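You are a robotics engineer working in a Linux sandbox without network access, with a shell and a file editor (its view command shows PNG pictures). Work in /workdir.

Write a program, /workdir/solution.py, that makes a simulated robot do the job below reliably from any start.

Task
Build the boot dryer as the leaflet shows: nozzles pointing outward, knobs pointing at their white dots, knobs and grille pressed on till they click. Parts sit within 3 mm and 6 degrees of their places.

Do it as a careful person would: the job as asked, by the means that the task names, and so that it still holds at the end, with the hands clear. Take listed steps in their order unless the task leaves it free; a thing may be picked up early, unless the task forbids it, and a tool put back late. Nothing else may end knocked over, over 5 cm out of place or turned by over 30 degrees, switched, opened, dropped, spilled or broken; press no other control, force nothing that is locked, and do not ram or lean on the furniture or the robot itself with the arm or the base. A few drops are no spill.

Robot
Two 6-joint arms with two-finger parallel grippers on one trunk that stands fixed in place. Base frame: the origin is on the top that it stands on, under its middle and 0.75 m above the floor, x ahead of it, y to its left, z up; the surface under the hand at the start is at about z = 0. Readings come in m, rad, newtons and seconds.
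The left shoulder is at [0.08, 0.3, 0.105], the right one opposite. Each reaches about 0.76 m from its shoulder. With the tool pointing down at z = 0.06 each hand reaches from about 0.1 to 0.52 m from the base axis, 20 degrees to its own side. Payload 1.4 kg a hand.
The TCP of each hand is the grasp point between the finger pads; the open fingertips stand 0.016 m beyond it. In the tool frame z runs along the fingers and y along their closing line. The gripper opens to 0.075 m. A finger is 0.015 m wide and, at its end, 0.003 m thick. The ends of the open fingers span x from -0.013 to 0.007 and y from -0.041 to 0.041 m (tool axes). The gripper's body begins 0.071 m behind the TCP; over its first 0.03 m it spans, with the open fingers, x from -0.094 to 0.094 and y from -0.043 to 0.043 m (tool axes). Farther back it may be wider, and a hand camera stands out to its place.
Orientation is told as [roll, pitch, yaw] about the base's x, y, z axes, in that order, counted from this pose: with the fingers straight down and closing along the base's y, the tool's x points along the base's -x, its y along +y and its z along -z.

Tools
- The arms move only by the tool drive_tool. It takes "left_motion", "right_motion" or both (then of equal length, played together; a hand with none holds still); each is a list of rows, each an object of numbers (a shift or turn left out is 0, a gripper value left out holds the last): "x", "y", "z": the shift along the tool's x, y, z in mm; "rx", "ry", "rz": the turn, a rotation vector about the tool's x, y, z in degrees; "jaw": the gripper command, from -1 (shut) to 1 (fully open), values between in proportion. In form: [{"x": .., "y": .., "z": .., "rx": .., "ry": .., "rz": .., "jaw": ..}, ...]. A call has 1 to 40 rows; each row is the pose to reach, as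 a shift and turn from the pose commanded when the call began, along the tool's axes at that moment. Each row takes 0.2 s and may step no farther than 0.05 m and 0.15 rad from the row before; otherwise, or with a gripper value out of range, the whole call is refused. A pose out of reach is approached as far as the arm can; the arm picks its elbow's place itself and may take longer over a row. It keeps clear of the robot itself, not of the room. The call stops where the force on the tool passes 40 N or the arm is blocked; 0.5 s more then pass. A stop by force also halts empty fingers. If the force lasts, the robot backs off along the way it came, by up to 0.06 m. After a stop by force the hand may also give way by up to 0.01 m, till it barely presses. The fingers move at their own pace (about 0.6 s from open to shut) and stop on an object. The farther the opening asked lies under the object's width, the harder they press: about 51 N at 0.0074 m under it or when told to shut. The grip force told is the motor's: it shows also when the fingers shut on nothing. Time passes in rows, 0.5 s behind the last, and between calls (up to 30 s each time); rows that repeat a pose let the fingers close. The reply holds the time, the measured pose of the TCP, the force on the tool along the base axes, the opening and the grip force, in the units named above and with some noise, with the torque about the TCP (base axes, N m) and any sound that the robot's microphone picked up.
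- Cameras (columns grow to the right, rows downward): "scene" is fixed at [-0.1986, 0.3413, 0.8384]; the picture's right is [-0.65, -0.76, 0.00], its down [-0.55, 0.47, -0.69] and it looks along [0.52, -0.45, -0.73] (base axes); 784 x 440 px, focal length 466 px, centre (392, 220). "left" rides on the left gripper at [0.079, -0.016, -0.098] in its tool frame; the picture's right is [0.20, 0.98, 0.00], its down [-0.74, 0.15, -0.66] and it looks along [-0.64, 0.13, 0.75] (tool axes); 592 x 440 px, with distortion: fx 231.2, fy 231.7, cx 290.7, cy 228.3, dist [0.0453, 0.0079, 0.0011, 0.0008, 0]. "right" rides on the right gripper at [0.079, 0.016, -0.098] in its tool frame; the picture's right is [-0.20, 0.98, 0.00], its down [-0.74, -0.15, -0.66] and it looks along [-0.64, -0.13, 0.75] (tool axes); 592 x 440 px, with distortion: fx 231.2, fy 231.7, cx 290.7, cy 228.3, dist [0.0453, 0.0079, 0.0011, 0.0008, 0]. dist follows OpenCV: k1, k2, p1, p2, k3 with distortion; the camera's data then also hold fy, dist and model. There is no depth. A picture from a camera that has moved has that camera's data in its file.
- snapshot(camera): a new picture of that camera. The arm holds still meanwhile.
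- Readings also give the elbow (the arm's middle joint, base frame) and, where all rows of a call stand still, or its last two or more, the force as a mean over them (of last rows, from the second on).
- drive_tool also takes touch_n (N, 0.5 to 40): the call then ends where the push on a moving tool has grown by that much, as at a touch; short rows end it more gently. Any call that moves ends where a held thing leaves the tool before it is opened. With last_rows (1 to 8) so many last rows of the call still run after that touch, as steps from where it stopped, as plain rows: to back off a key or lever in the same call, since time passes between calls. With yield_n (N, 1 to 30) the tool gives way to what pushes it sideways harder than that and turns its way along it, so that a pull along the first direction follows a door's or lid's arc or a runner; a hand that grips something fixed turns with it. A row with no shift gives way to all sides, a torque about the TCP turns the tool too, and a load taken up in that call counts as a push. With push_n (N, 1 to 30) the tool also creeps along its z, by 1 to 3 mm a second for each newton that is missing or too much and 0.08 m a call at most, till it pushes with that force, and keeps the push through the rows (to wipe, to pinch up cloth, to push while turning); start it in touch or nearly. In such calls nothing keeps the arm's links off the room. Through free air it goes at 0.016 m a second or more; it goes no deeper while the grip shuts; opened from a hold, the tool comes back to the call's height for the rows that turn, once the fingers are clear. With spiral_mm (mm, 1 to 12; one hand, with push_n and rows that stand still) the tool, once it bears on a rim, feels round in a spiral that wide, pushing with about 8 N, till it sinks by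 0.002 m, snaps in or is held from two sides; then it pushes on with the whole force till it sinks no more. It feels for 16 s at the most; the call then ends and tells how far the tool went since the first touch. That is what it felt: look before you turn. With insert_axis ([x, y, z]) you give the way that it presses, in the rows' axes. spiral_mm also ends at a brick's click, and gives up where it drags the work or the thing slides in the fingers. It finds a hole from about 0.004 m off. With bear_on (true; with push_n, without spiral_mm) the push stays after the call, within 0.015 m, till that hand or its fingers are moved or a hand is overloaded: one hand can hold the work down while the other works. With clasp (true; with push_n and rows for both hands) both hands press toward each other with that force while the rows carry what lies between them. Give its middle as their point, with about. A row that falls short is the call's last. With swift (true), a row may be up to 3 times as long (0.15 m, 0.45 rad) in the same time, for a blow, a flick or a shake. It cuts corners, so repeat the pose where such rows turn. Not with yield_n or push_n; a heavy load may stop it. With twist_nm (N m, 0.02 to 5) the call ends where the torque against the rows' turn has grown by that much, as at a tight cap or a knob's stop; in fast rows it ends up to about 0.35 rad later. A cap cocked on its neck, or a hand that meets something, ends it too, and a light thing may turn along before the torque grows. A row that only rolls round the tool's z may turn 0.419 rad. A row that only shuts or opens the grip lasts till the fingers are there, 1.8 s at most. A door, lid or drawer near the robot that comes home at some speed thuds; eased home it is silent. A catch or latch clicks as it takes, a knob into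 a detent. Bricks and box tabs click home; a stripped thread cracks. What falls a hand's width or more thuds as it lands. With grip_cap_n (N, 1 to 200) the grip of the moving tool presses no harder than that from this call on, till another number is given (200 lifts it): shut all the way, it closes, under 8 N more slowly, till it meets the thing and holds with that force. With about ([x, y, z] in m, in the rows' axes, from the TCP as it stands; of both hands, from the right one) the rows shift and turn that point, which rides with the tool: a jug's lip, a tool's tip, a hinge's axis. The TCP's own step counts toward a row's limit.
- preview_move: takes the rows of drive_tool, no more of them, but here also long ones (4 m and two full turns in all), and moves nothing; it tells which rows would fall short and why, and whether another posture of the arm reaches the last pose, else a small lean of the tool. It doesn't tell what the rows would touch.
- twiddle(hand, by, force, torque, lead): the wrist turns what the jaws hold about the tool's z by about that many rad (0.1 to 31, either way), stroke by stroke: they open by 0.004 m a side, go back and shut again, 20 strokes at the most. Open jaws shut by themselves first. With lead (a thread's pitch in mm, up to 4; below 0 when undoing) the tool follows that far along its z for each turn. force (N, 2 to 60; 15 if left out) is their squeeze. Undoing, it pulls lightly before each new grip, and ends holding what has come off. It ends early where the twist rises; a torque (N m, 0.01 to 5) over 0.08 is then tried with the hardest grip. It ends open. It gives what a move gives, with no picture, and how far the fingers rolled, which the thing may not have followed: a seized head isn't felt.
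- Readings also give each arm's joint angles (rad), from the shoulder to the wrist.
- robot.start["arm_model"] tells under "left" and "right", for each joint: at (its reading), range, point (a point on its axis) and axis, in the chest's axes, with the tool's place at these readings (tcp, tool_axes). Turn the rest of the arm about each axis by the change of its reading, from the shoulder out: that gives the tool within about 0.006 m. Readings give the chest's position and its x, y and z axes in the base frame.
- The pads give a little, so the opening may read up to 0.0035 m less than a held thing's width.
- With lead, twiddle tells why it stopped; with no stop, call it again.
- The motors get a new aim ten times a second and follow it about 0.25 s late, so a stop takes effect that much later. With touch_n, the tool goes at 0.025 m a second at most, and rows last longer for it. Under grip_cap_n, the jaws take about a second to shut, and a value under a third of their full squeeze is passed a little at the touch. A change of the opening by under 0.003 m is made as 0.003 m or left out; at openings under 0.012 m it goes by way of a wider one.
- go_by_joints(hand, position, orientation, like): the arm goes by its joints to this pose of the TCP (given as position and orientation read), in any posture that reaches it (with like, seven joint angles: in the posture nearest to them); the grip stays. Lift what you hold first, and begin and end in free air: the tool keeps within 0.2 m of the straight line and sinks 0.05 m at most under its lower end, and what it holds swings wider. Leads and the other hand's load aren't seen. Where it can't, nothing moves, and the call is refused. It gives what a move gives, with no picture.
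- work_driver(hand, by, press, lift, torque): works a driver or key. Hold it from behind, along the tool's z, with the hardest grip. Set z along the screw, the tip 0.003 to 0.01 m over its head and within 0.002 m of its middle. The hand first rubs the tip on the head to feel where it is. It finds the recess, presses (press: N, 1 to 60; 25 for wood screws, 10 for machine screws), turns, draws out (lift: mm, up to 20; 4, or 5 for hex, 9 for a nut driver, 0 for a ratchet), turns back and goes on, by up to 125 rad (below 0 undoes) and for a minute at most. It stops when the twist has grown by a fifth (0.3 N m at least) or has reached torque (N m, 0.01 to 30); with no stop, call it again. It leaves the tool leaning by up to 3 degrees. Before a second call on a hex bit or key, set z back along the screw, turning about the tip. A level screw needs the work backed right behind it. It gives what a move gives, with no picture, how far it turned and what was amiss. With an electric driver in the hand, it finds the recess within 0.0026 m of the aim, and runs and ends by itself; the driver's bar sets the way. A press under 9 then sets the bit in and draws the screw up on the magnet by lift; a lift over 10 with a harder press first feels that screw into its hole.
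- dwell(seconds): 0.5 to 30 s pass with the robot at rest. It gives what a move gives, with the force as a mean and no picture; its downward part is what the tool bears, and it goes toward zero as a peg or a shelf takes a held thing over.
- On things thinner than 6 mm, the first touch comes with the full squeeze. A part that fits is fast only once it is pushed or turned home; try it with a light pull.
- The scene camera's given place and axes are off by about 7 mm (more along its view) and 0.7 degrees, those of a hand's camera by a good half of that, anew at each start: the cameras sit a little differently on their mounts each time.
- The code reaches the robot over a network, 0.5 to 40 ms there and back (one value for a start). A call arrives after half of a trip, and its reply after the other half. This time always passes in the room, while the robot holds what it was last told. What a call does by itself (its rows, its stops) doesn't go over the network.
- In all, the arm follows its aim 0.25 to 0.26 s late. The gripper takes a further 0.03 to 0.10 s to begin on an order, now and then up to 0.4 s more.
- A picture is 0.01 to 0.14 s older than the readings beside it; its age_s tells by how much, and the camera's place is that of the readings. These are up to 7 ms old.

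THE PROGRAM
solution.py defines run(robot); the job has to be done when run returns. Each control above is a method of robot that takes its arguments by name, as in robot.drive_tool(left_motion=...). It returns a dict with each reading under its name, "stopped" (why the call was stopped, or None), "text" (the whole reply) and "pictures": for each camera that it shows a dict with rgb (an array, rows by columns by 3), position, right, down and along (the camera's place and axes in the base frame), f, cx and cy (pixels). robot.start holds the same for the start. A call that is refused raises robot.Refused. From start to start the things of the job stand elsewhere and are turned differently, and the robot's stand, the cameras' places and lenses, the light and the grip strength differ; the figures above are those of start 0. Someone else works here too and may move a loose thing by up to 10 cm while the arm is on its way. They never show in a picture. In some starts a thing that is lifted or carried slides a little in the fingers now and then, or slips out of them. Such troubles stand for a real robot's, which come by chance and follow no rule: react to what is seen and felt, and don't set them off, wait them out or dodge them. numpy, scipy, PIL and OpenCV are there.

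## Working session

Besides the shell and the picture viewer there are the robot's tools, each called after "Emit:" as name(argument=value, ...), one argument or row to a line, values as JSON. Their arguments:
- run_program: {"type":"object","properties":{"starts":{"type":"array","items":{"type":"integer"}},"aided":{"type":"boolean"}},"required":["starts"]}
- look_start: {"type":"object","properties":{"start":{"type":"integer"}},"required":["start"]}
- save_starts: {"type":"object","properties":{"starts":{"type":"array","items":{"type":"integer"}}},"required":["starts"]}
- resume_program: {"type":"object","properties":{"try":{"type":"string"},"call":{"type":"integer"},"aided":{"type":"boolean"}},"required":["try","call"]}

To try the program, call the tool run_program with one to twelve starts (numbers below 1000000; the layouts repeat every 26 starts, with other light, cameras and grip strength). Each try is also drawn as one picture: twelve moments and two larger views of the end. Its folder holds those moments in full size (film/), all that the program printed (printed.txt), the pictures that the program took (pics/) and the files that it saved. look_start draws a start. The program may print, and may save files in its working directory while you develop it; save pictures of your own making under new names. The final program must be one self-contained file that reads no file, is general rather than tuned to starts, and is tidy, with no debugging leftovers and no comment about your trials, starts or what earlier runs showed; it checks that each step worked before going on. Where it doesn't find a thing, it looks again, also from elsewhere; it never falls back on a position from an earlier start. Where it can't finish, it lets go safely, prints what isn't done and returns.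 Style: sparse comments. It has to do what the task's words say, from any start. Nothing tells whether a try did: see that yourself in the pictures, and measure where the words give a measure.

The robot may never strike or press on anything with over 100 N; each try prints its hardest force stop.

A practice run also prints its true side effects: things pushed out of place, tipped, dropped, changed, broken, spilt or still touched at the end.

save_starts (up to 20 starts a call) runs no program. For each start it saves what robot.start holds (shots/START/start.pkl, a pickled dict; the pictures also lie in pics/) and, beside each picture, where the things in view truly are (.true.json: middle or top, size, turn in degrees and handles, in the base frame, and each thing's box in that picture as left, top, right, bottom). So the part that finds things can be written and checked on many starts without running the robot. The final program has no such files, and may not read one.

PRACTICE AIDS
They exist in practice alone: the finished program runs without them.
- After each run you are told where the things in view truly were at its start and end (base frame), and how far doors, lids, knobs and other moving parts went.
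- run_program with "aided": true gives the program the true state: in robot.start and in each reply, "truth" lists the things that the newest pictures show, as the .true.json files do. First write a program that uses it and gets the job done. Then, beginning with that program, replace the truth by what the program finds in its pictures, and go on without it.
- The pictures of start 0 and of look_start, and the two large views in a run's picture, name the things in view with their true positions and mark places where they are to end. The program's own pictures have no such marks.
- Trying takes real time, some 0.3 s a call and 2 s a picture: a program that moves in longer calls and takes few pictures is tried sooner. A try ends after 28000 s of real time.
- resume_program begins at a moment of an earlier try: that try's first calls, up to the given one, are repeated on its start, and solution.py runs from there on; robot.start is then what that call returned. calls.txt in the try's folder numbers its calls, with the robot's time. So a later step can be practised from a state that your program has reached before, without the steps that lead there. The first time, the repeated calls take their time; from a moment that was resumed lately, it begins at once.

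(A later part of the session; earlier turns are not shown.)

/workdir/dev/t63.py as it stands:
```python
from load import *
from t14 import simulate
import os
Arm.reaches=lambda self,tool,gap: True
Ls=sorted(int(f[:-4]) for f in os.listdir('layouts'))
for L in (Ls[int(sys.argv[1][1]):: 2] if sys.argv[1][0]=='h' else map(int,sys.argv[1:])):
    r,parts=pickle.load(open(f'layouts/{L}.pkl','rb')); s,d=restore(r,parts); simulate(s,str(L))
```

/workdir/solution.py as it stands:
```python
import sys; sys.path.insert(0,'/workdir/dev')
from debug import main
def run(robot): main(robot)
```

```bash
cd /workdir; cat src/80_survey.py; cat build.py
```

```text
# ---------------------------------------------------------------- looking round

SEATED = spread_of([0.0012, 0.0012, 0.002], 0.005, 0.08)
DECK_CORNERS = np.array([(108, 123, DECK), (-108, 123, DECK), (-108, -123, DECK), (108, -123, DECK)]) * MM


class Surveyor(Planner):
    """Moves the arms through free space and keeps the picture of the room up to date."""

    def __init__(self, robot):
        calibration = Calibration()
        super().__init__(calibration, {hand: Arm(robot, hand, calibration) for hand in SHOULDER})
        self.robot = robot
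        self.views, self.latest, self.mirages, self.lost_at = [], {}, [], None

    def go(self, arm, goal, gap=None, part=None, held=None):
        """Takes the hand through free air to a posture."""
        for _ in range(2):
            for via in self.space(arm.hand, max(arm.gap, gap or 0), part, held).route(arm.q, goal):
                stopped = arm.follow([via])
                if part:
                    self.feel(arm, part)
                if stopped or np.abs(arm.q - via).max() > 0.04:
                    arm.adrift = True
                    break
            else:
                if gap and abs(gap - arm.gap) > 0.002:
                    arm.jaws(gap)
                return
        raise Failed('the arm was held up')

    def feel(self, arm, part):
        """Makes sure that a part is still between the fingers."""
        if arm.gap < 0.002:
            self.lose(part, arm.tool[:3, 3])
            raise Failed(f'the {part.kind.name} slipped out of the fingers')

    def lose(self, part, near):
        self.parts.remove(part)
        self.lost_at = near * [1, 1, 0]
        if part.place:
            part.place.part, part.place.sound, part.place.done = None, False, False

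    def park(self, arm):
        if np.abs(arm.q - PARKED).max() > 0.05:
            self.go(arm, PARKED)

    def make_way(self, arm):
        for other in self.arms.values():
            if other is not arm:
                self.park(other)

    def look(self, camera):
        view = View(camera, self.robot.snapshot(camera=camera)['pictures'][camera])
        if camera in self.arms:
            arm, T = self.arms[camera], inv(self.calibration.mount(camera))
            view.q, view.way = arm.q, arm.way
            view.paint(view.free, PALM, T, 0)
            for side, finger in FINGERS.items():
                view.paint(view.free, finger, T @ shift(side * arm.gap / 2 * Y), 0)
            view.free = cv2.erode(view.free, np.ones((7, 7) if camera in self.latest else (25, 25), np.uint8))
        view.pose = self.calibration.camera(view)[0]
        for other in self.arms.values():
            if other.hand != camera:
                view.blot(*self.bulk(other.hand, other.q))
        self.latest[camera] = view
        return view

    def in_the_way(self, view, *without):
        things = [(part.kind.shape, part.pose) for part in self.parts if part not in without]
        if view.camera in self.arms:
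            things += [(FOOT_PLATE, self.calibration.root(view.camera)),
                       (UPPER_ARM, self.calibration.frames(view.camera, view.q)[1])]
        return [(shape, inv(view.pose) @ pose) for shape, pose in things]

    def sight(self, view, blockers=()):
        """Fits the dryer to a picture and learns from it; tells whether it was there."""
        calibration = self.calibration
        T, J, jitter = calibration.expect(view, calibration.dryer, True)
        spread = J @ calibration.cov @ J.T + jitter
        doubt = np.sqrt(spread.diagonal()[:3].max())
        guesses = [(T, spread)]
        if doubt > (0.03 if view.camera == 'scene' else 0.012):
            dark = inv(view.pose) @ dryer_by_colour(view, calibration.dryer, doubt)
            guesses = [(dark, spread_of([0.01, 0.01, 0.015], 0.04, 0.06))] + guesses * int(doubt < 0.04)
        best = max((search_fit(DRYER, view, *guess, self.rng, blockers) for guess in guesses), key=lambda f: f.score)
        if best.share < 0.45 and best.count >= 100:
            wider = search_fit(DRYER, view, T, spread + spread_of(0.012, 0.035, 0.035), self.rng, blockers)
            best = wider if wider.share > max(0.45, best.share + 0.1) else best
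        if best.share < 0.38 or best.count < 100:
            return False
        before = calibration.dryer
        calibration.add(view, best.pose, best.information)
        view.pose = calibration.camera(view)[0]
        for part in self.parts:
            if part.place:
                part.pose = calibration.dryer @ inv(before) @ part.pose
        return True

    def measure(self, view, part, spread, any_yaw=False, least=0.3):
        """A part's pose as a picture shows it, or None."""
        shape, back = part.kind.shape, inv(view.pose)
        blockers = self.in_the_way(view, part) + [(DRYER, back @ self.calibration.dryer)]
        found = search_fit(shape, view, back @ part.pose, spread, self.rng, blockers)
        for T in part.kind.spun(found.pose)[1:] if any_yaw else ():
            other = fit(shape, T, 4 * spread, [(view, np.eye(4), blockers)], (6, 4, 3, 2, 2))
            found = other if other.score > found.score + 0.05 * found.count else found
        seen = Part(part.kind, part.kind.like(part.pose, view.pose @ found.pose))
        return seen.pose if found.share > least and found.count > 12 and self.colour_share(view, seen) < 0.4 else None

    @staticmethod
    def colour_share(view, part, colour='wood'):
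        return np.mean(view.lookup(view.labels, apply(part.pose, part.kind.inside), LABEL['unseen']) == LABEL[colour])

    def hidden(self, view, part):
        return shown_share(view, part.kind.shape, inv(view.pose) @ part.pose, self.in_the_way(view, part)) < 0.5

    def review(self, view, target):
        """Brings the loose parts round a target up to date, and notes any that have gone."""
        for part in [part for part in self.parts if not part.place and part is not target]:
            if norm((part.pose - view.pose)[:3, 3]) < 0.45 and not self.hidden(view, part):
                if self.colour_share(view, part) > 0.9:
                    self.lose(part, part.pose[:3, 3])
                elif norm((part.pose - target.pose)[:3, 3]) < 0.13:
                    pose = self.measure(view, part, on_table(part.pose, 0.003, 0.03))
                    part.pose = part.pose if pose is None else pose

    def watch(self):
        """Checks by the scene camera whether bare table now shows where a loose part or the dryer stood."""
        views = self.latest['scene'], self.look('scene')
        for part in [part for part in self.parts if not part.place]:
            if self.colour_share(views[0], part) < 0.6 and self.colour_share(views[1], part) > 0.9:
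                self.lose(part, part.pose[:3, 3])
        rim = apply(self.calibration.dryer, between(DECK_CORNERS, np.roll(DECK_CORNERS, 1, 0), 12).reshape(-1, 3))
        before, now = (np.sum(view.lookup(view.labels, rim, LABEL['unseen']) == LABEL['wood']) for view in views)
        if now > before + 5:
            self.calibration.loosen(0.05)
            if not self.sight(views[1]):
                for arm in self.arms.values():
                    self.park(arm)
                self.sight(self.look('scene'))

    def views_of(self, part):
        """Takes pictures of a seated part from the sides that tell the most about its pose."""
        shape, options, n = part.kind.shape, [], 1500
        middle = apply(part.pose, shape.middle[None])[0]
        for hand, arm in self.arms.items():
            view = copy.copy(self.latest[hand])
            yaws, tilts = self.rng.uniform(-2, 2, n), self.rng.uniform(0, 80 * DEG, n)
            aside = self.rng.uniform([-0.12, -0.06, 0.04], [0.0, 0.06, 0.14], (n, 3))
            places = (pointing(middle, yaws, tilts) @ shift(-aside))[:, :3, 3]
            for q in self.lookouts(arm, places, yaws, tilts)[:40]:
                view.pose, view.q = self.calibration.tool(hand, q) @ MOUNT[hand], q
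                T = inv(view.pose) @ part.pose
                points, normals, _ = visible_edges(view, shape, T, self.in_the_way(view, part))
                rows = (np.c_[normals, np.cross(points, normals)] * view.focal[0] / points[:, 2:]) @ adjoint(T)
                doubt = np.linalg.inv(rows.T @ rows + np.linalg.inv(4 * SEATED)).diagonal()
                parked = np.abs(arm.q - PARKED).max() < 0.05
                options.append(((doubt[5] * (part.kind.turns < 36) + 400 * doubt[2]) * (1 + parked), arm, q, view.pose))
        while options:
            _, arm, q, pose = min(options, key=lambda option: option[0])
            options = [option for option in options if norm((option[3] - pose)[:3, 3]) > 0.06]
            with suppress(Failed):
                self.make_way(arm)
                self.go(arm, q, OPEN)
                yield self.look(arm.hand)

    def lookouts(self, arm, places, yaws, tilts):
        """The postures with good room among those that point the fingers like this."""
        q = arm.joints(pointing(places, yaws, tilts))
        q = q[joint_room(arm.hand, q) > 0.06]
        return q[self.space(arm.hand, OPEN).clearance(q) > 0.024]

    def calibrate(self, arm, count=8):
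        """Looks at the dryer from the postures that teach the most about the arm."""
        calibration, n = self.calibration, 2500
        self.make_way(arm)
        seen = 0
        for attempt in range(2 * count):
            centre = calibration.dryer[:3, 3]
            places = centre + self.rng.uniform([-0.2, -0.25, 0.135], [0.06, 0.25, 0.26], (n, 3))
            toward = centre + 0.08 * X - places
            yaws = np.arctan2(toward[:, 1], toward[:, 0]) + self.rng.uniform(-0.6, 0.6, n)
            q = self.lookouts(arm, places, yaws, self.rng.uniform(0, 40 * DEG, n))
            x, y, depth = (inv(calibration.tool(arm.hand, q) @ MOUNT[arm.hand]) @ [*centre[:2], 0.05, 1]).T[:3]
            good = (np.abs(x / depth) < 0.5) & (np.abs(y / depth + 0.275) < 0.275)
            if not good.any():
                break
            gain = (depth - 2 * np.abs(x) + self.rng.normal(0, 0.03 * attempt, len(x)))[good]
            if seen:
                gain = [calibration.doubt(arm.hand, posture) for posture in q[good][:120]]
            self.go(arm, q[good][np.argmax(gain)], OPEN)
            arm.take(self.robot.dwell(seconds=0.5))
            view = self.look(arm.hand)
            if self.sight(view):
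                self.views.append(view)
                self.guard_leaflet()
                seen += 1
                if seen == count:
                    return
        if seen < count - 3:
            raise Failed('the dryer is not in sight')

    def guard_leaflet(self):
        """Until the leaflet is found, keeps clear of wherever it might stand."""
        if self.leaflet is None:
            behind = standing(self.calibration.dryer[0, 3] + 0.15, 0) @ turn(1, 20 * DEG)
            T, half, corner = slab([0, -0.6, 0], [0.3, 0.6, 0.31])
            self.room['leaflet'] = [(behind @ T, half, corner)]

    def fence(self, views):
        """Walls rise behind and to the right of the table; other things stand beyond its left edge."""
        self.bounds = (_, right, _), (back, left, _) = table_bounds(views)
        self.room['walls'] = [slab([-1, -2, 0], [2, right, 1]), slab([back, -2, 0], [2, 2, 1]),
                              slab([0.1, left + 0.03, 0], [2, 2, 0.27])]

    def prepare(self):
        self.fence([View('scene', self.robot.start['pictures']['scene'])])
        self.room['unknown'] = [slab([-1, -1, 0], [1, 1, 0.1])]
        self.guard_leaflet()
        for arm in self.arms.values():
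            arm.follow([arm.q - [0, 0.25, 0, 0, 0, 0]])
        for arm in self.arms.values():
            self.park(arm)
        for hand in ('right', 'left'):
            self.calibrate(self.arms[hand])
        self.park(self.arms['left'])
        scene = self.look('scene')
        if self.sight(scene):
            self.views.append(scene)
        for view in self.views:
            view.pose = self.calibration.camera(view)[0]
        found = find_leaflet(self.views, self.calibration.dryer)
        if found.share > 0.15:
            self.leaflet = found.pose
            self.room['leaflet'] = LEAFLET.blocks_at(found.pose)

    def coverage(self, view, pose, cells):
        """How well a camera at this pose would show each cell."""
        view = copy.copy(view)
        view.pose, eye = pose, pose[:3, 3]
        away = norm(cells - eye)
        shown = view.lookup(view.free, cells, 0) * np.clip(1.7 - away / 0.35, 0.3 * (eye[2] > 0.5), 1) * eye[2] / away
        for shape, T in [(DRYER, self.calibration.dryer)] + [(LEAFLET, self.leaflet)] * (self.leaflet is not None):
            back = inv(T)
            shown[shown > 0] *= ~shape.hides(apply(back, eye[None])[0], apply(back, cells[shown > 0]))
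        return shown

    def look_round(self, count, near=None, doubtful=()):
        """Adds the pictures that show most of what the others don't: near a point, or of doubtful cells."""
        cells = FLOOR[::4, ::4].reshape(-1, 3)
        inside = ((cells > self.bounds[0]) & (cells < self.bounds[1]))[:, :2].all(1)
        cells = cells[inside & (distance(STAND, cells) > 0.02)]
        if near is None:
            need = np.clip(0.7 + 8 * cells[:, 0], 0.1, 1)
        else:
            need = 0.01 + np.exp(-(norm(cells - near) / 0.15) ** 2)
        for view in self.views:
            need *= 1 - 0.7 * self.coverage(view, view.pose, cells + 0.008 * Z)
        if len(doubtful):
            cells, need = np.r_[cells, doubtful[::12]], np.r_[need, np.full(len(doubtful[::12]), need.max() / 2)]
        cells = cells + 0.008 * Z
        options, n = [], 1200
        for hand, arm in self.arms.items():
            swing = self.rng.uniform(-2.3, 2.3, n)
            places = SHOULDER[hand][:3, 3] + self.rng.uniform(0.15, 0.5, (n, 1)) * turn(2, swing)[:, :3, 0]
            places[:, 2] = self.rng.uniform(0.14, 0.26, n)
            yaws, tilts = swing + self.rng.uniform(-1.5, 1.5, n), self.rng.uniform(-0.3, 0.4, n)
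            for q in self.lookouts(arm, places, yaws, tilts)[:120]:
                pose = self.calibration.tool(hand, q) @ self.calibration.mount(hand)
                options.append((hand, q, self.coverage(self.latest[hand], pose, cells)))
        chosen = []
        for _ in range(min(count, len(options))):
            chosen.append(options.pop(np.argmax([shown @ need for _, _, shown in options])))
            need *= 1 - 0.7 * chosen[-1][2]
        for hand, q, _ in sorted(chosen, key=lambda option: (option[0], option[1][0])):
            try:
                self.make_way(self.arms[hand])
                self.go(self.arms[hand], q, OPEN)
            except Failed:
                continue
            self.views.append(self.look(hand))

    def missing(self):
        kinds = [place.kind for step in self.steps for place in step]
        for part in self.parts:
            kinds.remove(part.kind)
        return kinds

    def detect(self, fallen=False):
        """Adds the missing parts that the pictures show; gives the cells that they leave in doubt."""
        dryer = self.calibration.dryer
        known = [(DRYER, dryer, ['black'])] + [(part.kind.shape, part.pose, [part.kind.colour]) for part in self.parts]
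        blocks = DRYER.blocks_at(dryer) + self.room['walls'] + [(T, half + 0.016, corner) for T, half, corner in STAND]
        if self.leaflet is not None:
            known.append((LEAFLET, self.leaflet, ['white', 'black']))
            T, half, corner = slab([0, -0.2, 0], [0.4, 0.2, 1])
            blocks.append((self.leaflet @ T, half, corner))
        evidence, others = Evidence(self.views, self.bounds, known), [thing[:2] for thing in known]
        floor = evidence.points[:, :, 0] * [1, 1, 0]
        levels = {0: distance(blocks, floor) > 0.012, DECK * MM: distance(DRYER.blocks_at(dryer), floor + 0.02 * Z) < 0}
        missing, offers = self.missing(), []
        for kind in dict.fromkeys(missing):
            for level, rest in itertools.islice(itertools.product(levels, kind.rests), None if fallen else 1):
                for score, pose in evidence.peaks(kind, raised(rest, level), missing.count(kind) + 2, levels[level]):
                    if score > 0.05:
                        pose, share = confirm(kind.shape, [pose], self.views, others)
                        offers.append((score + 2 * share - 0.3 * self.refuted(kind, pose), Part(kind, pose)))
        for place in self.open_places() if fallen else ():
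            if place.kind in missing and not place.part and (not place.below or place.below.part):
                seat = dryer @ place.pose()
                poses = np.r_[place.kind.spun(seat), place.kind.spun(raised(seat, 0.8 * place.depth))]
                pose, share = confirm(place.kind.shape, poses, self.views, others)
                offers.append((3.5 * share * (share > 0.5), Part(place.kind, pose, place)))
        for score, part in sorted(offers, key=lambda offer: -offer[0]):
            taken = [block for other in self.parts if not (part.place and other.place) for block in other.blocks]
            apart = distance(taken, apply(part.pose, part.kind.inside)).min() > 0
            if score > 0.9 and apart and part.kind in self.missing():
                if part.kind.turns < 36 and lean(part.pose) < 0.3:
                    part.pose = confirm(part.kind.shape, part.kind.spun(part.pose), self.views, others)[0]
                elif part.kind.turns == 36 and lean(part.pose) > 0.3:
                    part.pose = part.pose @ turn(2, np.arctan2(-part.pose[2, 1], -part.pose[2, 0]))
                self.parts.append(part)
                if part.place:
                    part.place.part = part
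        blocks += [block for part in self.parts for block in part.blocks]
        return floor[(evidence.votes[LABEL['wood'], :, :, 0] < 0.1) & (distance(blocks, floor) > 0.015)]

    def refuted(self, kind, pose):
        """How often a close look has failed to show such a part like this."""
        return sum(other.kind is kind and norm(to_twist(inv(other.pose) @ pose) / np.repeat([0.02, 0.5], 3)) < 1
                   for other in self.mirages)

    def search(self):
        """Looks until all parts are found, keeping the hands above any that aren't."""
        near, self.lost_at = self.lost_at, None
        self.room['unknown'] = [slab([-1, -1, 0], [1, 1, 0.1])]
        try:
            self.look_round(*((10,) if near is None else (3, near)))
            for part in [part for part in self.parts if near is not None and norm(part.pose[:3, 3] - near) < 0.3]:
                others = [(other.kind.shape, other.pose) for other in self.parts if other is not part]
                others.append((DRYER, self.calibration.dryer))
                if not part.place and 0 < confirm(part.kind.shape, [part.pose], self.views, others)[1] < 0.25:
                    self.parts.remove(part)
            for attempt in range(5):
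                doubtful = self.detect(near is not None or attempt > 2)
                if not self.missing() or attempt == 4:
                    break
                self.look_round(3, near if attempt < 1 else None, doubtful)
        finally:
            self.views = []
            del self.room['unknown']
import glob,sys
s=''.join(open(f).read() for f in sorted(glob.glob('/workdir/src/*.py')))
open('/workdir/dev/core.py','w').write(s)
if len(sys.argv)>1 and sys.argv[1]=='final': open('/workdir/solution.py','w').write(s)
print(len(s.splitlines()),'lines')
```

```bash
cd /workdir/dev; (time timeout 500 python3 t63.py 24 3 > /tmp/t63a.txt 2>&1) & (time timeout 500 python3 t63.py 2 15 > /tmp/t63b.txt 2>&1); wait; cat /tmp/t63a.txt /tmp/t63b.txt | cut -c1-250
```

```text
24: ceR12 fiL18 grR0 heR36 tiR6 drR0 drL0 drL-6 drR0 aiR12 aiL12 aiR12 aiL18 exL30 exR30 boR30[80] boL@60[20] boL@66 boR>12 boR42 shR36 shR30(6) 40s
3: ceR24 fiL6 grL18 heR12 tiR12 drL0 drL6 drR0 drL-6 aiR12 aiL12 aiL18 aiR12 exL24 exR24 boR30[90] boL@54[10] boL@60 boL30[-100] boR@60[-10] boR@60 shR30 shL30 40s
2: ceL30 fiL>0 fiL0 grL12 heR12 tiR12 drL0 drL0 drR0 drR-6 aiR12 aiL12 aiL12 aiR12 exR24 exL24 boL>-36 boL42[-60] boR@54 boR>12 boL42 shL>12 shL30 shR24 80s
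15: ceR6 fiL24 grL-12 heR18 tiR0 drR0 drL0 drR0 drL6 aiR12 aiL12 aiR18 aiL48 exR24 exL>-18 exL18 boL42(4) boR>-24 boR42 shL24 shR18 45s
real	1m29.822s
user	1m28.237s
sys	0m0.462s

real	2m15.596s
user	2m13.514s
sys	0m0.371s
```

```bash
cd /workdir; python3 build.py final; python3 -c "import ast;ast.parse(open('solution.py').read())"; cp -r src /tmp/src_backup_ctx12a; cp solution.py /tmp/solution_final_a.py; grep -n "open(\|pickle\|import " solution.py
```

```text
2440 lines
7:import copy
8:import itertools
9:from contextlib import suppress
10:from dataclasses import dataclass
11:from functools import cached_property, lru_cache
12:from types import SimpleNamespace
14:import cv2
15:import numpy as np
16:from scipy.interpolate import BPoly
17:from scipy.spatial import ConvexHull
18:from scipy.spatial.transform import Rotation
```

Emit:
run_program(
  starts=[225,226,227,228,229,230,231,232,233,234],
)

```text
start 225: the program ran to its end; ended at 1175 s after 857 calls; force stops 0; side effects: none; picture: runs/039_start225/film.png
truly, at the start (base frame, m): boot dryer base middle [0.287, -0.252, 0.042], turned -81.0 degrees; dryer air filter middle [0.054, -0.127, 0.014], turned -50.0 degrees; cedar scent block middle [0.434, -0.695, 0.023], turned -40.0 degrees; drip cup middle [0.352, 0.218, 0.007], turned -134.0 degrees; long air tube middle [0.195, 0.058, 0.048], turned -97.0 degrees; shoe nozzle middle [0.421, 0.021, 0.04], turned -107.0 degrees; drip cup middle [0.608, -0.576, 0.007], turned 4.0 degrees; long air tube middle [0.473, -0.495, 0.048], turned 67.0 degrees; shoe nozzle middle [0.366, -0.472, 0.04], turned -6.0 degrees; drip cup middle [0.458, 0.254, 0.007], turned -73.0 degrees; long air tube middle [0.389, 0.096, 0.048], turned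 -174.0 degrees; short extension tube middle [0.436, -0.057, 0.036], turned -79.0 degrees; boot nozzle middle [0.254, 0.193, 0.048], turned 96.0 degrees; drip cup middle [0.304, -0.708, 0.007], turned 52.0 degrees; long air tube middle [0.255, -0.526, 0.048], turned 56.0 degrees; short extension tube middle [0.468, -0.392, 0.036], turned 84.0 degrees
truly, at the end (base frame, m): boot dryer base middle [0.287, -0.252, 0.042], turned -81.0 degrees; cedar scent block middle [0.382, -0.236, 0.051], turned 99.0 degrees; drip cup middle [0.367, -0.325, 0.057], turned -125.0 degrees; long air tube middle [0.232, -0.346, 0.111], turned -90.0 degrees; shoe nozzle middle [0.205, -0.168, 0.179], turned 98.0 degrees; drip cup middle [0.233, -0.346, 0.057], turned 74.0 degrees; long air tube middle [0.341, -0.157, 0.111], turned 80.0 degrees; shoe nozzle middle [0.234, -0.357, 0.179], turned -81.0 degrees; drip cup middle [0.341, -0.157, 0.057], turned -154.0 degrees; long air tube middle [0.207, -0.178, 0.111], turned -166.0 degrees; short extension tube middle [0.341, -0.158, 0.175], turned -157.0 degrees; boot nozzle middle [0.369, -0.339, 0.238], turned -81.0 degrees; drip cup middle [0.206, -0.179, 0.057], turned 82.0 degrees; long air tube middle [0.367, -0.325, 0.111], turned 60.0 degrees; short extension tube middle [0.367, -0.325, 0.175], turned 109.0 degrees; boot nozzle middle [0.339, -0.144, 0.238], turned 99.0 degrees

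start 226: the program ran to its end; ended at 1387 s after 871 calls; force stops 0; side effects: none; picture: runs/039_start226/film.png
truly, at the start (base frame, m): boot dryer base middle [0.308, 0.089, 0.042], turned -87.0 degrees; dryer air filter middle [0.428, 0.348, 0.014], turned -26.0 degrees; cedar scent block middle [0.439, -0.379, 0.023], turned -169.0 degrees; drip cup middle [0.2, 0.423, 0.007], turned -53.0 degrees; long air tube middle [0.281, 0.61, 0.048], turned -29.0 degrees; shoe nozzle middle [0.316, 0.432, 0.04], turned 71.0 degrees; drip cup middle [0.13, -0.155, 0.007], turned -63.0 degrees; long air tube middle [0.56, -0.188, 0.048], turned -125.0 degrees; shoe nozzle middle [0.455, -0.246, 0.04], turned 108.0 degrees; drip cup middle [0.153, 0.546, 0.007], turned 85.0 degrees; long air tube middle [0.556, 0.414, 0.048], turned 117.0 degrees; short extension tube middle [0.362, 0.538, 0.036], turned -32.0 degrees; boot nozzle middle [0.451, 0.483, 0.048], turned 6.0 degrees; drip cup middle [0.302, -0.302, 0.007], turned 173.0 degrees; long air tube middle [0.627, -0.271, 0.048], turned 167.0 degrees; short extension tube middle [0.482, 0.024, 0.036], turned -105.0 degrees
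truly, at the end (base frame, m): boot dryer base middle [0.309, 0.089, 0.042], turned -87.0 degrees; cedar scent block middle [0.406, 0.095, 0.051], turned -87.0 degrees; drip cup middle [0.236, 0.17, 0.057], turned 51.0 degrees; long air tube middle [0.236, 0.17, 0.112], turned -25.0 degrees; drip cup middle [0.381, 0.007, 0.057], turned 120.0 degrees; long air tube middle [0.381, 0.008, 0.111], turned -113.0 degrees; shoe nozzle middle [0.455, -0.246, 0.04], turned 108.0 degrees; drip cup middle [0.371, 0.178, 0.057], turned -141.0 degrees; long air tube middle [0.372, 0.178, 0.111], turned 146.0 degrees; short extension tube middle [0.381, 0.008, 0.175], turned 168.0 degrees; boot nozzle middle [0.371, 0.192, 0.238], turned 93.0 degrees; drip cup middle [0.246, 0.0, 0.057], turned 176.0 degrees; long air tube middle [0.246, 0.0, 0.112], turned 170.0 degrees; short extension tube middle [0.372, 0.178, 0.175], turned -89.0 degrees; boot nozzle middle [0.366, -0.41, 0.048], turned 80.0 degrees; dryer intake grille middle [0.338, 0.09, 0.061], turned -61.0 degrees
Stopped because no boot nozzle is to be had
Not properly fitted: boot nozzle, shoe nozzle, shoe nozzle

start 227: the program ran to its end; ended at 899 s after 533 calls; force stops 0; side effects: none; picture: runs/039_start227/film.png
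truly, at the start (base frame, m): boot dryer base middle [0.299, 0.093, 0.042], turned -98.0 degrees; dryer air filter middle [0.36, 0.566, 0.014], turned -88.0 degrees; cedar scent block middle [0.169, -0.131, 0.023], turned -100.0 degrees; drip cup middle [0.569, 0.388, 0.007], turned 152.0 degrees; long air tube middle [0.478, 0.414, 0.048], turned 2.0 degrees; shoe nozzle middle [0.362, 0.454, 0.04], turned -89.0 degrees; drip cup middle [0.229, -0.268, 0.007], turned 33.0 degrees; long air tube middle [0.448, -0.293, 0.048], turned 131.0 degrees; shoe nozzle middle [0.319, -0.185, 0.04], turned -53.0 degrees; drip cup middle [0.09, 0.521, 0.007], turned -90.0 degrees; long air tube middle [0.603, 0.482, 0.048], turned -53.0 degrees; short extension tube middle [0.289, 0.513, 0.036], turned -79.0 degrees; boot nozzle middle [0.286, 0.383, 0.048], turned -90.0 degrees; drip cup middle [0.164, -0.379, 0.007], turned 147.0 degrees; long air tube middle [0.098, -0.121, 0.048], turned -33.0 degrees; short extension tube middle [0.313, -0.289, 0.036], turned 178.0 degrees
truly, at the end (base frame, m): boot dryer base middle [0.299, 0.093, 0.042], turned -98.0 degrees; drip cup middle [0.569, 0.388, 0.007], turned 152.0 degrees; long air tube middle [0.478, 0.414, 0.048], turned 2.0 degrees; shoe nozzle middle [0.362, 0.454, 0.04], turned -89.0 degrees; drip cup middle [0.227, -0.265, 0.029], turned 100.0 degrees; long air tube middle [0.448, -0.293, 0.048], turned 131.0 degrees; shoe nozzle middle [0.319, -0.185, 0.04], turned -53.0 degrees; drip cup middle [0.243, 0.187, 0.057], turned 43.0 degrees; long air tube middle [0.603, 0.482, 0.048], turned -53.0 degrees; short extension tube middle [0.289, 0.513, 0.036], turned -79.0 degrees; boot nozzle middle [0.286, 0.383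, 0.048], turned -90.0 degrees; drip cup middle [0.22, 0.017, 0.057], turned -91.0 degrees; long air tube middle [0.098, -0.121, 0.048], turned -33.0 degrees; short extension tube middle [0.313, -0.289, 0.036], turned 178.0 degrees; boot nozzle middle [0.496, -0.374, 0.048], turned -22.0 degrees
Stopped because no drip cup is to be had
Not properly fitted: drip cup, drip cup, air tube, air tube, air tube, air tube, extension, extension, boot nozzle, boot nozzle, shoe nozzle, shoe nozzle

start 228: the program ran to its end; ended at 1184 s after 932 calls; force stops 0; side effects: none; picture: runs/039_start228/film.png
truly, at the start (base frame, m): boot dryer base middle [0.314, -0.082, 0.042], turned -93.0 degrees; dryer air filter middle [0.37, 0.132, 0.014], turned 91.0 degrees; cedar scent block middle [0.239, -0.356, 0.023], turned -85.0 degrees; drip cup middle [0.177, 0.3, 0.007], turned -122.0 degrees; long air tube middle [0.261, 0.281, 0.048], turned 8.0 degrees; shoe nozzle middle [0.341, 0.27, 0.04], turned -118.0 degrees; drip cup middle [0.163, -0.278, 0.007], turned -65.0 degrees; long air tube middle [0.467, -0.326, 0.048], turned 159.0 degrees; shoe nozzle middle [0.358, -0.33, 0.04], turned 5.0 degrees; drip cup middle [0.293, 0.396, 0.007], turned 169.0 degrees; long air tube middle [0.481, -0.053, 0.048], turned -112.0 degrees; short extension tube middle [0.433, 0.37, 0.036], turned 59.0 degrees; boot nozzle middle [0.424, 0.232, 0.048], turned 49.0 degrees; drip cup middle [0.5, -0.408, 0.007], turned 62.0 degrees; short extension tube middle [0.625, -0.323, 0.036], turned -27.0 degrees; boot nozzle middle [0.282, -0.46, 0.048], turned 30.0 degrees
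truly, at the end (base frame, m): boot dryer base middle [0.314, -0.082, 0.042], turned -93.0 degrees; cedar scent block middle [0.411, -0.087, 0.051], turned 87.0 degrees; drip cup middle [0.386, 0.001, 0.057], turned -125.0 degrees; long air tube middle [0.25, 0.007, 0.111], turned 5.0 degrees; shoe nozzle middle [0.241, -0.173, 0.179], turned -93.0 degrees; drip cup middle [0.377, -0.17, 0.057], turned -128.0 degrees; long air tube middle [0.378, -0.17, 0.111], turned 162.0 degrees; shoe nozzle middle [0.251, 0.017, 0.179], turned 87.0 degrees; drip cup middle [0.251, 0.006, 0.057], turned -125.0 degrees; long air tube middle [0.386, 0.0, 0.111], turned -85.0 degrees; short extension tube middle [0.386, 0.0, 0.175], turned 16.0 degrees; boot nozzle middle [0.387, 0.015, 0.238], turned 87.0 degrees; drip cup middle [0.242, -0.163, 0.057], turned 99.0 degrees; long air tube middle [0.242, -0.163, 0.111], turned 28.0 degrees; short extension tube middle [0.378, -0.17, 0.175], turned -117.0 degrees; boot nozzle middle [0.377, -0.184, 0.238], turned -93.0 degrees

start 229: the program ran to its end; ended at 1207 s after 879 calls; force stops 0; side effects: none; picture: runs/039_start229/film.png
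truly, at the start (base frame, m): boot dryer base middle [0.285, -0.133, 0.042], turned -80.0 degrees; dryer air filter middle [0.115, 0.164, 0.014], turned 165.0 degrees; cedar scent block middle [0.557, -0.468, 0.023], turned -96.0 degrees; drip cup middle [0.215, 0.22, 0.007], turned -110.0 degrees; long air tube middle [0.454, 0.087, 0.048], turned 17.0 degrees; shoe nozzle middle [0.342, 0.204, 0.04], turned 4.0 degrees; drip cup middle [0.091, -0.467, 0.007], turned 164.0 degrees; long air tube middle [0.475, -0.356, 0.048], turned -6.0 degrees; shoe nozzle middle [0.252, -0.416, 0.04], turned -127.0 degrees; drip cup middle [0.287, 0.385, 0.007], turned 133.0 degrees; long air tube middle [0.538, 0.272, 0.048], turned -75.0 degrees; short extension tube middle [0.471, 0.008, 0.036], turned -51.0 degrees; boot nozzle middle [0.376, 0.262, 0.048], turned -4.0 degrees; drip cup middle [0.376, -0.455, 0.007], turned -171.0 degrees; long air tube middle [0.342, -0.378, 0.048], turned -29.0 degrees; short extension tube middle [0.545, -0.374, 0.036], turned -43.0 degrees
truly, at the end (base frame, m): boot dryer base middle [0.285, -0.133, 0.042], turned -80.0 degrees; cedar scent block middle [0.38, -0.117, 0.051], turned -80.0 degrees; drip cup middle [0.203, -0.061, 0.057], turned 120.0 degrees; long air tube middle [0.336, -0.038, 0.111], turned 27.0 degrees; shoe nozzle middle [0.234, -0.24, 0.179], turned -80.0 degrees; drip cup middle [0.367, -0.205, 0.057], turned 175.0 degrees; shoe nozzle middle [0.2, -0.052, 0.179], turned 101.0 degrees; drip cup middle [0.336, -0.037, 0.057], turned -106.0 degrees; long air tube middle [0.202, -0.062, 0.111], turned 164.0 degrees; short extension tube middle [0.336, -0.038, 0.175], turned 50.0 degrees; boot nozzle middle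 [0.333, -0.024, 0.238], turned 100.0 degrees; long air tube middle [0.367, -0.205, 0.111], turned -24.0 degrees; short extension tube middle [0.367, -0.206, 0.175], turned -65.0 degrees; boot nozzle middle [0.371, -0.219, 0.238], turned -78.0 degrees; dryer intake grille middle [0.314, -0.128, 0.061], turned 142.0 degrees; dryer timer knob middle [0.194, -0.15, 0.059], turned -81.0 degrees

start 230: the program ran to its end; ended at 1170 s after 858 calls; force stops 0; side effects: none; picture: runs/039_start230/film.png
truly, at the start (base frame, m): boot dryer base middle [0.311, -0.104, 0.042], turned -92.0 degrees; dryer air filter middle [0.098, -0.167, 0.014], turned -173.0 degrees; cedar scent block middle [0.342, -0.412, 0.023], turned 24.0 degrees; drip cup middle [0.234, 0.147, 0.007], turned 107.0 degrees; long air tube middle [0.572, 0.198, 0.048], turned 97.0 degrees; shoe nozzle middle [0.427, 0.133, 0.04], turned -161.0 degrees; long air tube middle [0.558, -0.409, 0.048], turned -164.0 degrees; shoe nozzle middle [0.428, -0.435, 0.04], turned 10.0 degrees; drip cup middle [0.607, 0.322, 0.007], turned 159.0 degrees; long air tube middle [0.328, 0.318, 0.048], turned -17.0 degrees; short extension tube middle [0.345, 0.183, 0.036], turned 105.0 degrees; boot nozzle middle [0.235, 0.34, 0.048], turned 90.0 degrees; drip cup middle [0.13, -0.471, 0.007], turned -75.0 degrees; long air tube middle [0.407, -0.509, 0.048], turned 156.0 degrees; short extension tube middle [0.318, -0.503, 0.036], turned -102.0 degrees; boot nozzle middle [0.274, -0.594, 0.048], turned -110.0 degrees
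truly, at the end (base frame, m): boot dryer base middle [0.311, -0.104, 0.042], turned -92.0 degrees; cedar scent block middle [0.408, -0.107, 0.051], turned 87.0 degrees; drip cup middle [0.377, -0.192, 0.057], turned 105.0 degrees; long air tube middle [0.382, -0.021, 0.111], turned 15.0 degrees; shoe nozzle middle [0.239, -0.199, 0.179], turned -92.0 degrees; drip cup middle [0.24, -0.187, 0.057], turned 92.0 degrees; long air tube middle [0.24, -0.187, 0.111], turned -166.0 degrees; shoe nozzle middle [0.245, -0.007, 0.179], turned 88.0 degrees; drip cup middle [0.381, -0.022, 0.057], turned 157.0 degrees; long air tube middle [0.245, -0.017, 0.111], turned -99.0 degrees; short extension tube middle [0.381, -0.021, 0.175], turned 43.0 degrees; boot nozzle middle [0.382, -0.006, 0.238], turned 89.0 degrees; drip cup middle [0.245, -0.017, 0.057], turned -47.0 degrees; long air tube middle [0.377, -0.191, 0.111], turned 151.0 degrees; short extension tube middle [0.376, -0.191, 0.175], turned -144.0 degrees; boot nozzle middle [0.375, -0.204, 0.238], turned -92.0 degrees
truly, parts that move: small spray bottle trigger turns from 0 (shut) to 20 (open) degrees: -0 at the start, -0 to -0 on the way, -0 at the end

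start 231: the program ran to its end; ended at 1224 s after 897 calls; force stops 0; side effects: none; picture: runs/039_start231/film.png
truly, at the start (base frame, m): boot dryer base middle [0.32, -0.135, 0.042], turned -91.0 degrees; dryer air filter middle [0.184, 0.206, 0.014], turned -100.0 degrees; cedar scent block middle [0.414, -0.402, 0.023], turned -156.0 degrees; drip cup middle [0.1, 0.115, 0.007], turned -75.0 degrees; long air tube middle [0.399, 0.146, 0.048], turned 82.0 degrees; shoe nozzle middle [0.361, 0.236, 0.04], turned 157.0 degrees; drip cup middle [0.134, -0.166, 0.007], turned 170.0 degrees; long air tube middle [0.396, -0.516, 0.048], turned 44.0 degrees; shoe nozzle middle [0.317, -0.462, 0.04], turned -3.0 degrees; drip cup middle [0.197, 0.342, 0.007], turned 68.0 degrees; long air tube middle [0.455, 0.304, 0.048], turned -45.0 degrees; short extension tube middle [0.287, 0.376, 0.036], turned 128.0 degrees; boot nozzle middle [0.561, 0.151, 0.048], turned 127.0 degrees; drip cup middle [0.091, -0.475, 0.007], turned 40.0 degrees; long air tube middle [0.424, -0.346, 0.048], turned -134.0 degrees; short extension tube middle [0.504, -0.466, 0.036], turned -51.0 degrees
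truly, at the end (base frame, m): boot dryer base middle [0.32, -0.135, 0.042], turned -91.0 degrees; cedar scent block middle [0.417, -0.137, 0.051], turned -91.0 degrees; drip cup middle [0.388, -0.221, 0.057], turned 53.0 degrees; long air tube middle [0.39, -0.051, 0.111], turned 33.0 degrees; shoe nozzle middle [0.251, -0.23, 0.179], turned -91.0 degrees; drip cup middle [0.39, -0.051, 0.057], turned 170.0 degrees; long air tube middle [0.388, -0.221, 0.111], turned 53.0 degrees; shoe nozzle middle [0.253, -0.039, 0.179], turned 89.0 degrees; drip cup middle [0.254, -0.049, 0.057], turned -153.0 degrees; long air tube middle [0.253, -0.049, 0.111], turned -137.0 degrees; short extension tube middle [0.389, -0.051, 0.175], turned 19.0 degrees; boot nozzle middle [0.387, -0.235, 0.238], turned -91.0 degrees; drip cup middle [0.251, -0.219, 0.057], turned 39.0 degrees; long air tube middle [0.251, -0.219, 0.111], turned -125.0 degrees; short extension tube middle [0.387, -0.221, 0.175], turned -62.0 degrees; boot nozzle middle [0.389, -0.037, 0.238], turned 89.0 degrees

start 232: the program ran to its end; ended at 1267 s after 1465 calls; force stops 0; side effects: none; picture: runs/039_start232/film.png
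truly, at the start (base frame, m): boot dryer base middle [0.298, -0.086, 0.042], turned -87.0 degrees; dryer air filter middle [0.18, 0.332, 0.014], turned -67.0 degrees; cedar scent block middle [0.388, -0.287, 0.023], turned 15.0 degrees; long air tube middle [0.244, 0.13, 0.048], turned 101.0 degrees; shoe nozzle middle [0.345, 0.188, 0.04], turned 3.0 degrees; drip cup middle [0.057, -0.436, 0.007], turned -118.0 degrees; long air tube middle [0.31, -0.471, 0.048], turned -79.0 degrees; shoe nozzle middle [0.353, -0.371, 0.04], turned -90.0 degrees; drip cup middle [0.316, 0.353, 0.007], turned 109.0 degrees; long air tube middle [0.445, 0.289, 0.048], turned -137.0 degrees; short extension tube middle [0.469, 0.136, 0.036], turned -106.0 degrees; boot nozzle middle [0.168, 0.115, 0.048], turned 88.0 degrees; drip cup middle [0.434, -0.386, 0.007], turned 121.0 degrees; long air tube middle [0.472, -0.125, 0.048], turned -165.0 degrees; short extension tube middle [0.58, -0.491, 0.036], turned -157.0 degrees; boot nozzle middle [0.416, -0.538, 0.048], turned -67.0 degrees
truly, at the end (base frame, m): boot dryer base middle [0.298, -0.086, 0.042], turned -87.0 degrees; cedar scent block middle [0.395, -0.082, 0.051], turned 92.0 degrees; drip cup middle [0.362, 0.003, 0.057], turned 1.0 degrees; long air tube middle [0.362, 0.003, 0.111], turned 43.0 degrees; shoe nozzle middle [0.225, 0.006, 0.179], turned 91.0 degrees; drip cup middle [0.37, -0.167, 0.057], turned -76.0 degrees; long air tube middle [0.37, -0.168, 0.111], turned -82.0 degrees; shoe nozzle middle [0.234, -0.184, 0.179], turned -88.0 degrees; drip cup middle [0.226, -0.003, 0.057], turned 171.0 degrees; long air tube middle [0.226, -0.004, 0.111], turned 144.0 degrees; short extension tube middle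 [0.362, 0.003, 0.175], turned -164.0 degrees; boot nozzle middle [0.371, -0.182, 0.238], turned -88.0 degrees; drip cup middle [0.234, -0.174, 0.057], turned 124.0 degrees; long air tube middle [0.234, -0.174, 0.111], turned -152.0 degrees; short extension tube middle [0.371, -0.168, 0.175], turned -178.0 degrees; boot nozzle middle [0.361, 0.017, 0.238], turned 93.0 degrees
truly, parts that move: small spray bottle trigger turns from 0 (shut) to 20 (open) degrees: -0 at the start, -0 to -0 on the way, -0 at the end

start 233: the program ran to its end; ended at 480 s after 297 calls; force stops 1, the hardest at 40 N; side effects: none; picture: runs/039_start233/film.png
truly, at the start (base frame, m): boot dryer base middle [0.284, -0.079, 0.042], turned -87.0 degrees; dryer air filter middle [0.435, 0.108, 0.014], turned 0.0 degrees; cedar scent block middle [0.154, -0.257, 0.023], turned 12.0 degrees; drip cup middle [0.11, 0.13, 0.007], turned 42.0 degrees; long air tube middle [0.585, 0.259, 0.048], turned -137.0 degrees; shoe nozzle middle [0.404, 0.189, 0.04], turned 74.0 degrees; drip cup middle [0.124, -0.481, 0.007], turned -88.0 degrees; long air tube middle [0.368, -0.406, 0.048], turned 144.0 degrees; shoe nozzle middle [0.488, -0.358, 0.04], turned -44.0 degrees; drip cup middle [0.177, 0.258, 0.007], turned -121.0 degrees; long air tube middle [0.29, 0.323, 0.048], turned -83.0 degrees; short extension tube middle [0.471, 0.404, 0.036], turned 29.0 degrees; boot nozzle middle [0.408, 0.3, 0.048], turned -98.0 degrees; drip cup middle [0.448, -0.542, 0.007], turned 25.0 degrees; long air tube middle [0.38, -0.304, 0.048], turned -45.0 degrees; short extension tube middle [0.341, -0.554, 0.036], turned 35.0 degrees
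truly, at the end (base frame, m): boot dryer base middle [0.284, -0.07, 0.042], turned -88.0 degrees; dryer air filter middle [0.313, -0.069, 0.052], turned -87.0 degrees; cedar scent block middle [0.148, -0.322, 0.02], turned -147.0 degrees; long air tube middle [0.585, 0.259, 0.048], turned -137.0 degrees; drip cup middle [0.124, -0.481, 0.007], turned -88.0 degrees; long air tube middle [0.368, -0.406, 0.048], turned 144.0 degrees; shoe nozzle middle [0.488, -0.358, 0.04], turned -44.0 degrees; drip cup middle [0.177, 0.258, 0.007], turned -121.0 degrees; long air tube middle [0.29, 0.323, 0.048], turned -83.0 degrees; short extension tube middle [0.471, 0.404, 0.036], turned 29.0 degrees; boot nozzle middle [0.408, 0.3, 0.048], turned -98.0 degrees; drip cup middle [0.448, -0.542, 0.007], turned 25.0 degrees; long air tube middle [0.38, -0.304, 0.048], turned -45.0 degrees; short extension tube middle [0.341, -0.554, 0.036], turned 35.0 degrees; boot nozzle middle [0.254, -0.417, 0.048], turned -45.0 degrees; dryer timer knob middle [0.24, -0.304, 0.009], turned 64.0 degrees
Stopped because no cedar block is to be had
Not properly fitted: cedar block, grille, heat knob, timer knob, drip cup, drip cup, drip cup, drip cup, air tube, air tube, air tube, air tube, extension, extension, boot nozzle, boot nozzle, shoe nozzle, shoe nozzle

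start 234: the program ran to its end; ended at 1254 s after 1481 calls; force stops 0; side effects: none; picture: runs/039_start234/film.png
truly, at the start (base frame, m): boot dryer base middle [0.357, -0.229, 0.042], turned -88.0 degrees; dryer air filter middle [0.121, 0.026, 0.014], turned -130.0 degrees; cedar scent block middle [0.129, -0.259, 0.023], turned 92.0 degrees; drip cup middle [0.208, 0.218, 0.007], turned -92.0 degrees; long air tube middle [0.432, 0.205, 0.048], turned -117.0 degrees; shoe nozzle middle [0.421, -0.013, 0.04], turned 80.0 degrees; drip cup middle [0.269, -0.651, 0.007], turned 60.0 degrees; long air tube middle [0.409, -0.466, 0.048], turned -68.0 degrees; shoe nozzle middle [0.484, -0.498, 0.04], turned 174.0 degrees; drip cup middle [0.524, 0.064, 0.007], turned 167.0 degrees; long air tube middle [0.34, 0.131, 0.048], turned 154.0 degrees; short extension tube middle [0.572, 0.217, 0.036], turned -88.0 degrees; boot nozzle middle [0.244, 0.109, 0.048], turned -22.0 degrees; drip cup middle [0.09, -0.469, 0.007], turned -89.0 degrees; long air tube middle [0.567, -0.523, 0.048], turned -8.0 degrees; short extension tube middle [0.362, -0.571, 0.036], turned -125.0 degrees
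truly, at the end (base frame, m): boot dryer base middle [0.357, -0.229, 0.042], turned -88.0 degrees; cedar scent block middle [0.454, -0.226, 0.051], turned 92.0 degrees; drip cup middle [0.422, -0.143, 0.057], turned -91.0 degrees; long air tube middle [0.287, -0.147, 0.111], turned 155.0 degrees; shoe nozzle middle [0.287, -0.137, 0.179], turned 91.0 degrees; drip cup middle [0.292, -0.316, 0.057], turned 63.0 degrees; long air tube middle [0.428, -0.312, 0.111], turned -48.0 degrees; shoe nozzle middle [0.292, -0.326, 0.179], turned -87.0 degrees; drip cup middle [0.287, -0.147, 0.057], turned 169.0 degrees; long air tube middle [0.423, -0.143, 0.111], turned 157.0 degrees; short extension tube middle [0.423, -0.143, 0.175], turned -134.0 degrees; boot nozzle middle [0.429, -0.326, 0.238], turned -86.0 degrees; drip cup middle [0.428, -0.312, 0.057], turned -48.0 degrees; long air tube middle [0.292, -0.316, 0.111], turned 3.0 degrees; short extension tube middle [0.428, -0.312, 0.175], turned -159.0 degrees; boot nozzle middle [0.422, -0.128, 0.238], turned 92.0 degrees
```

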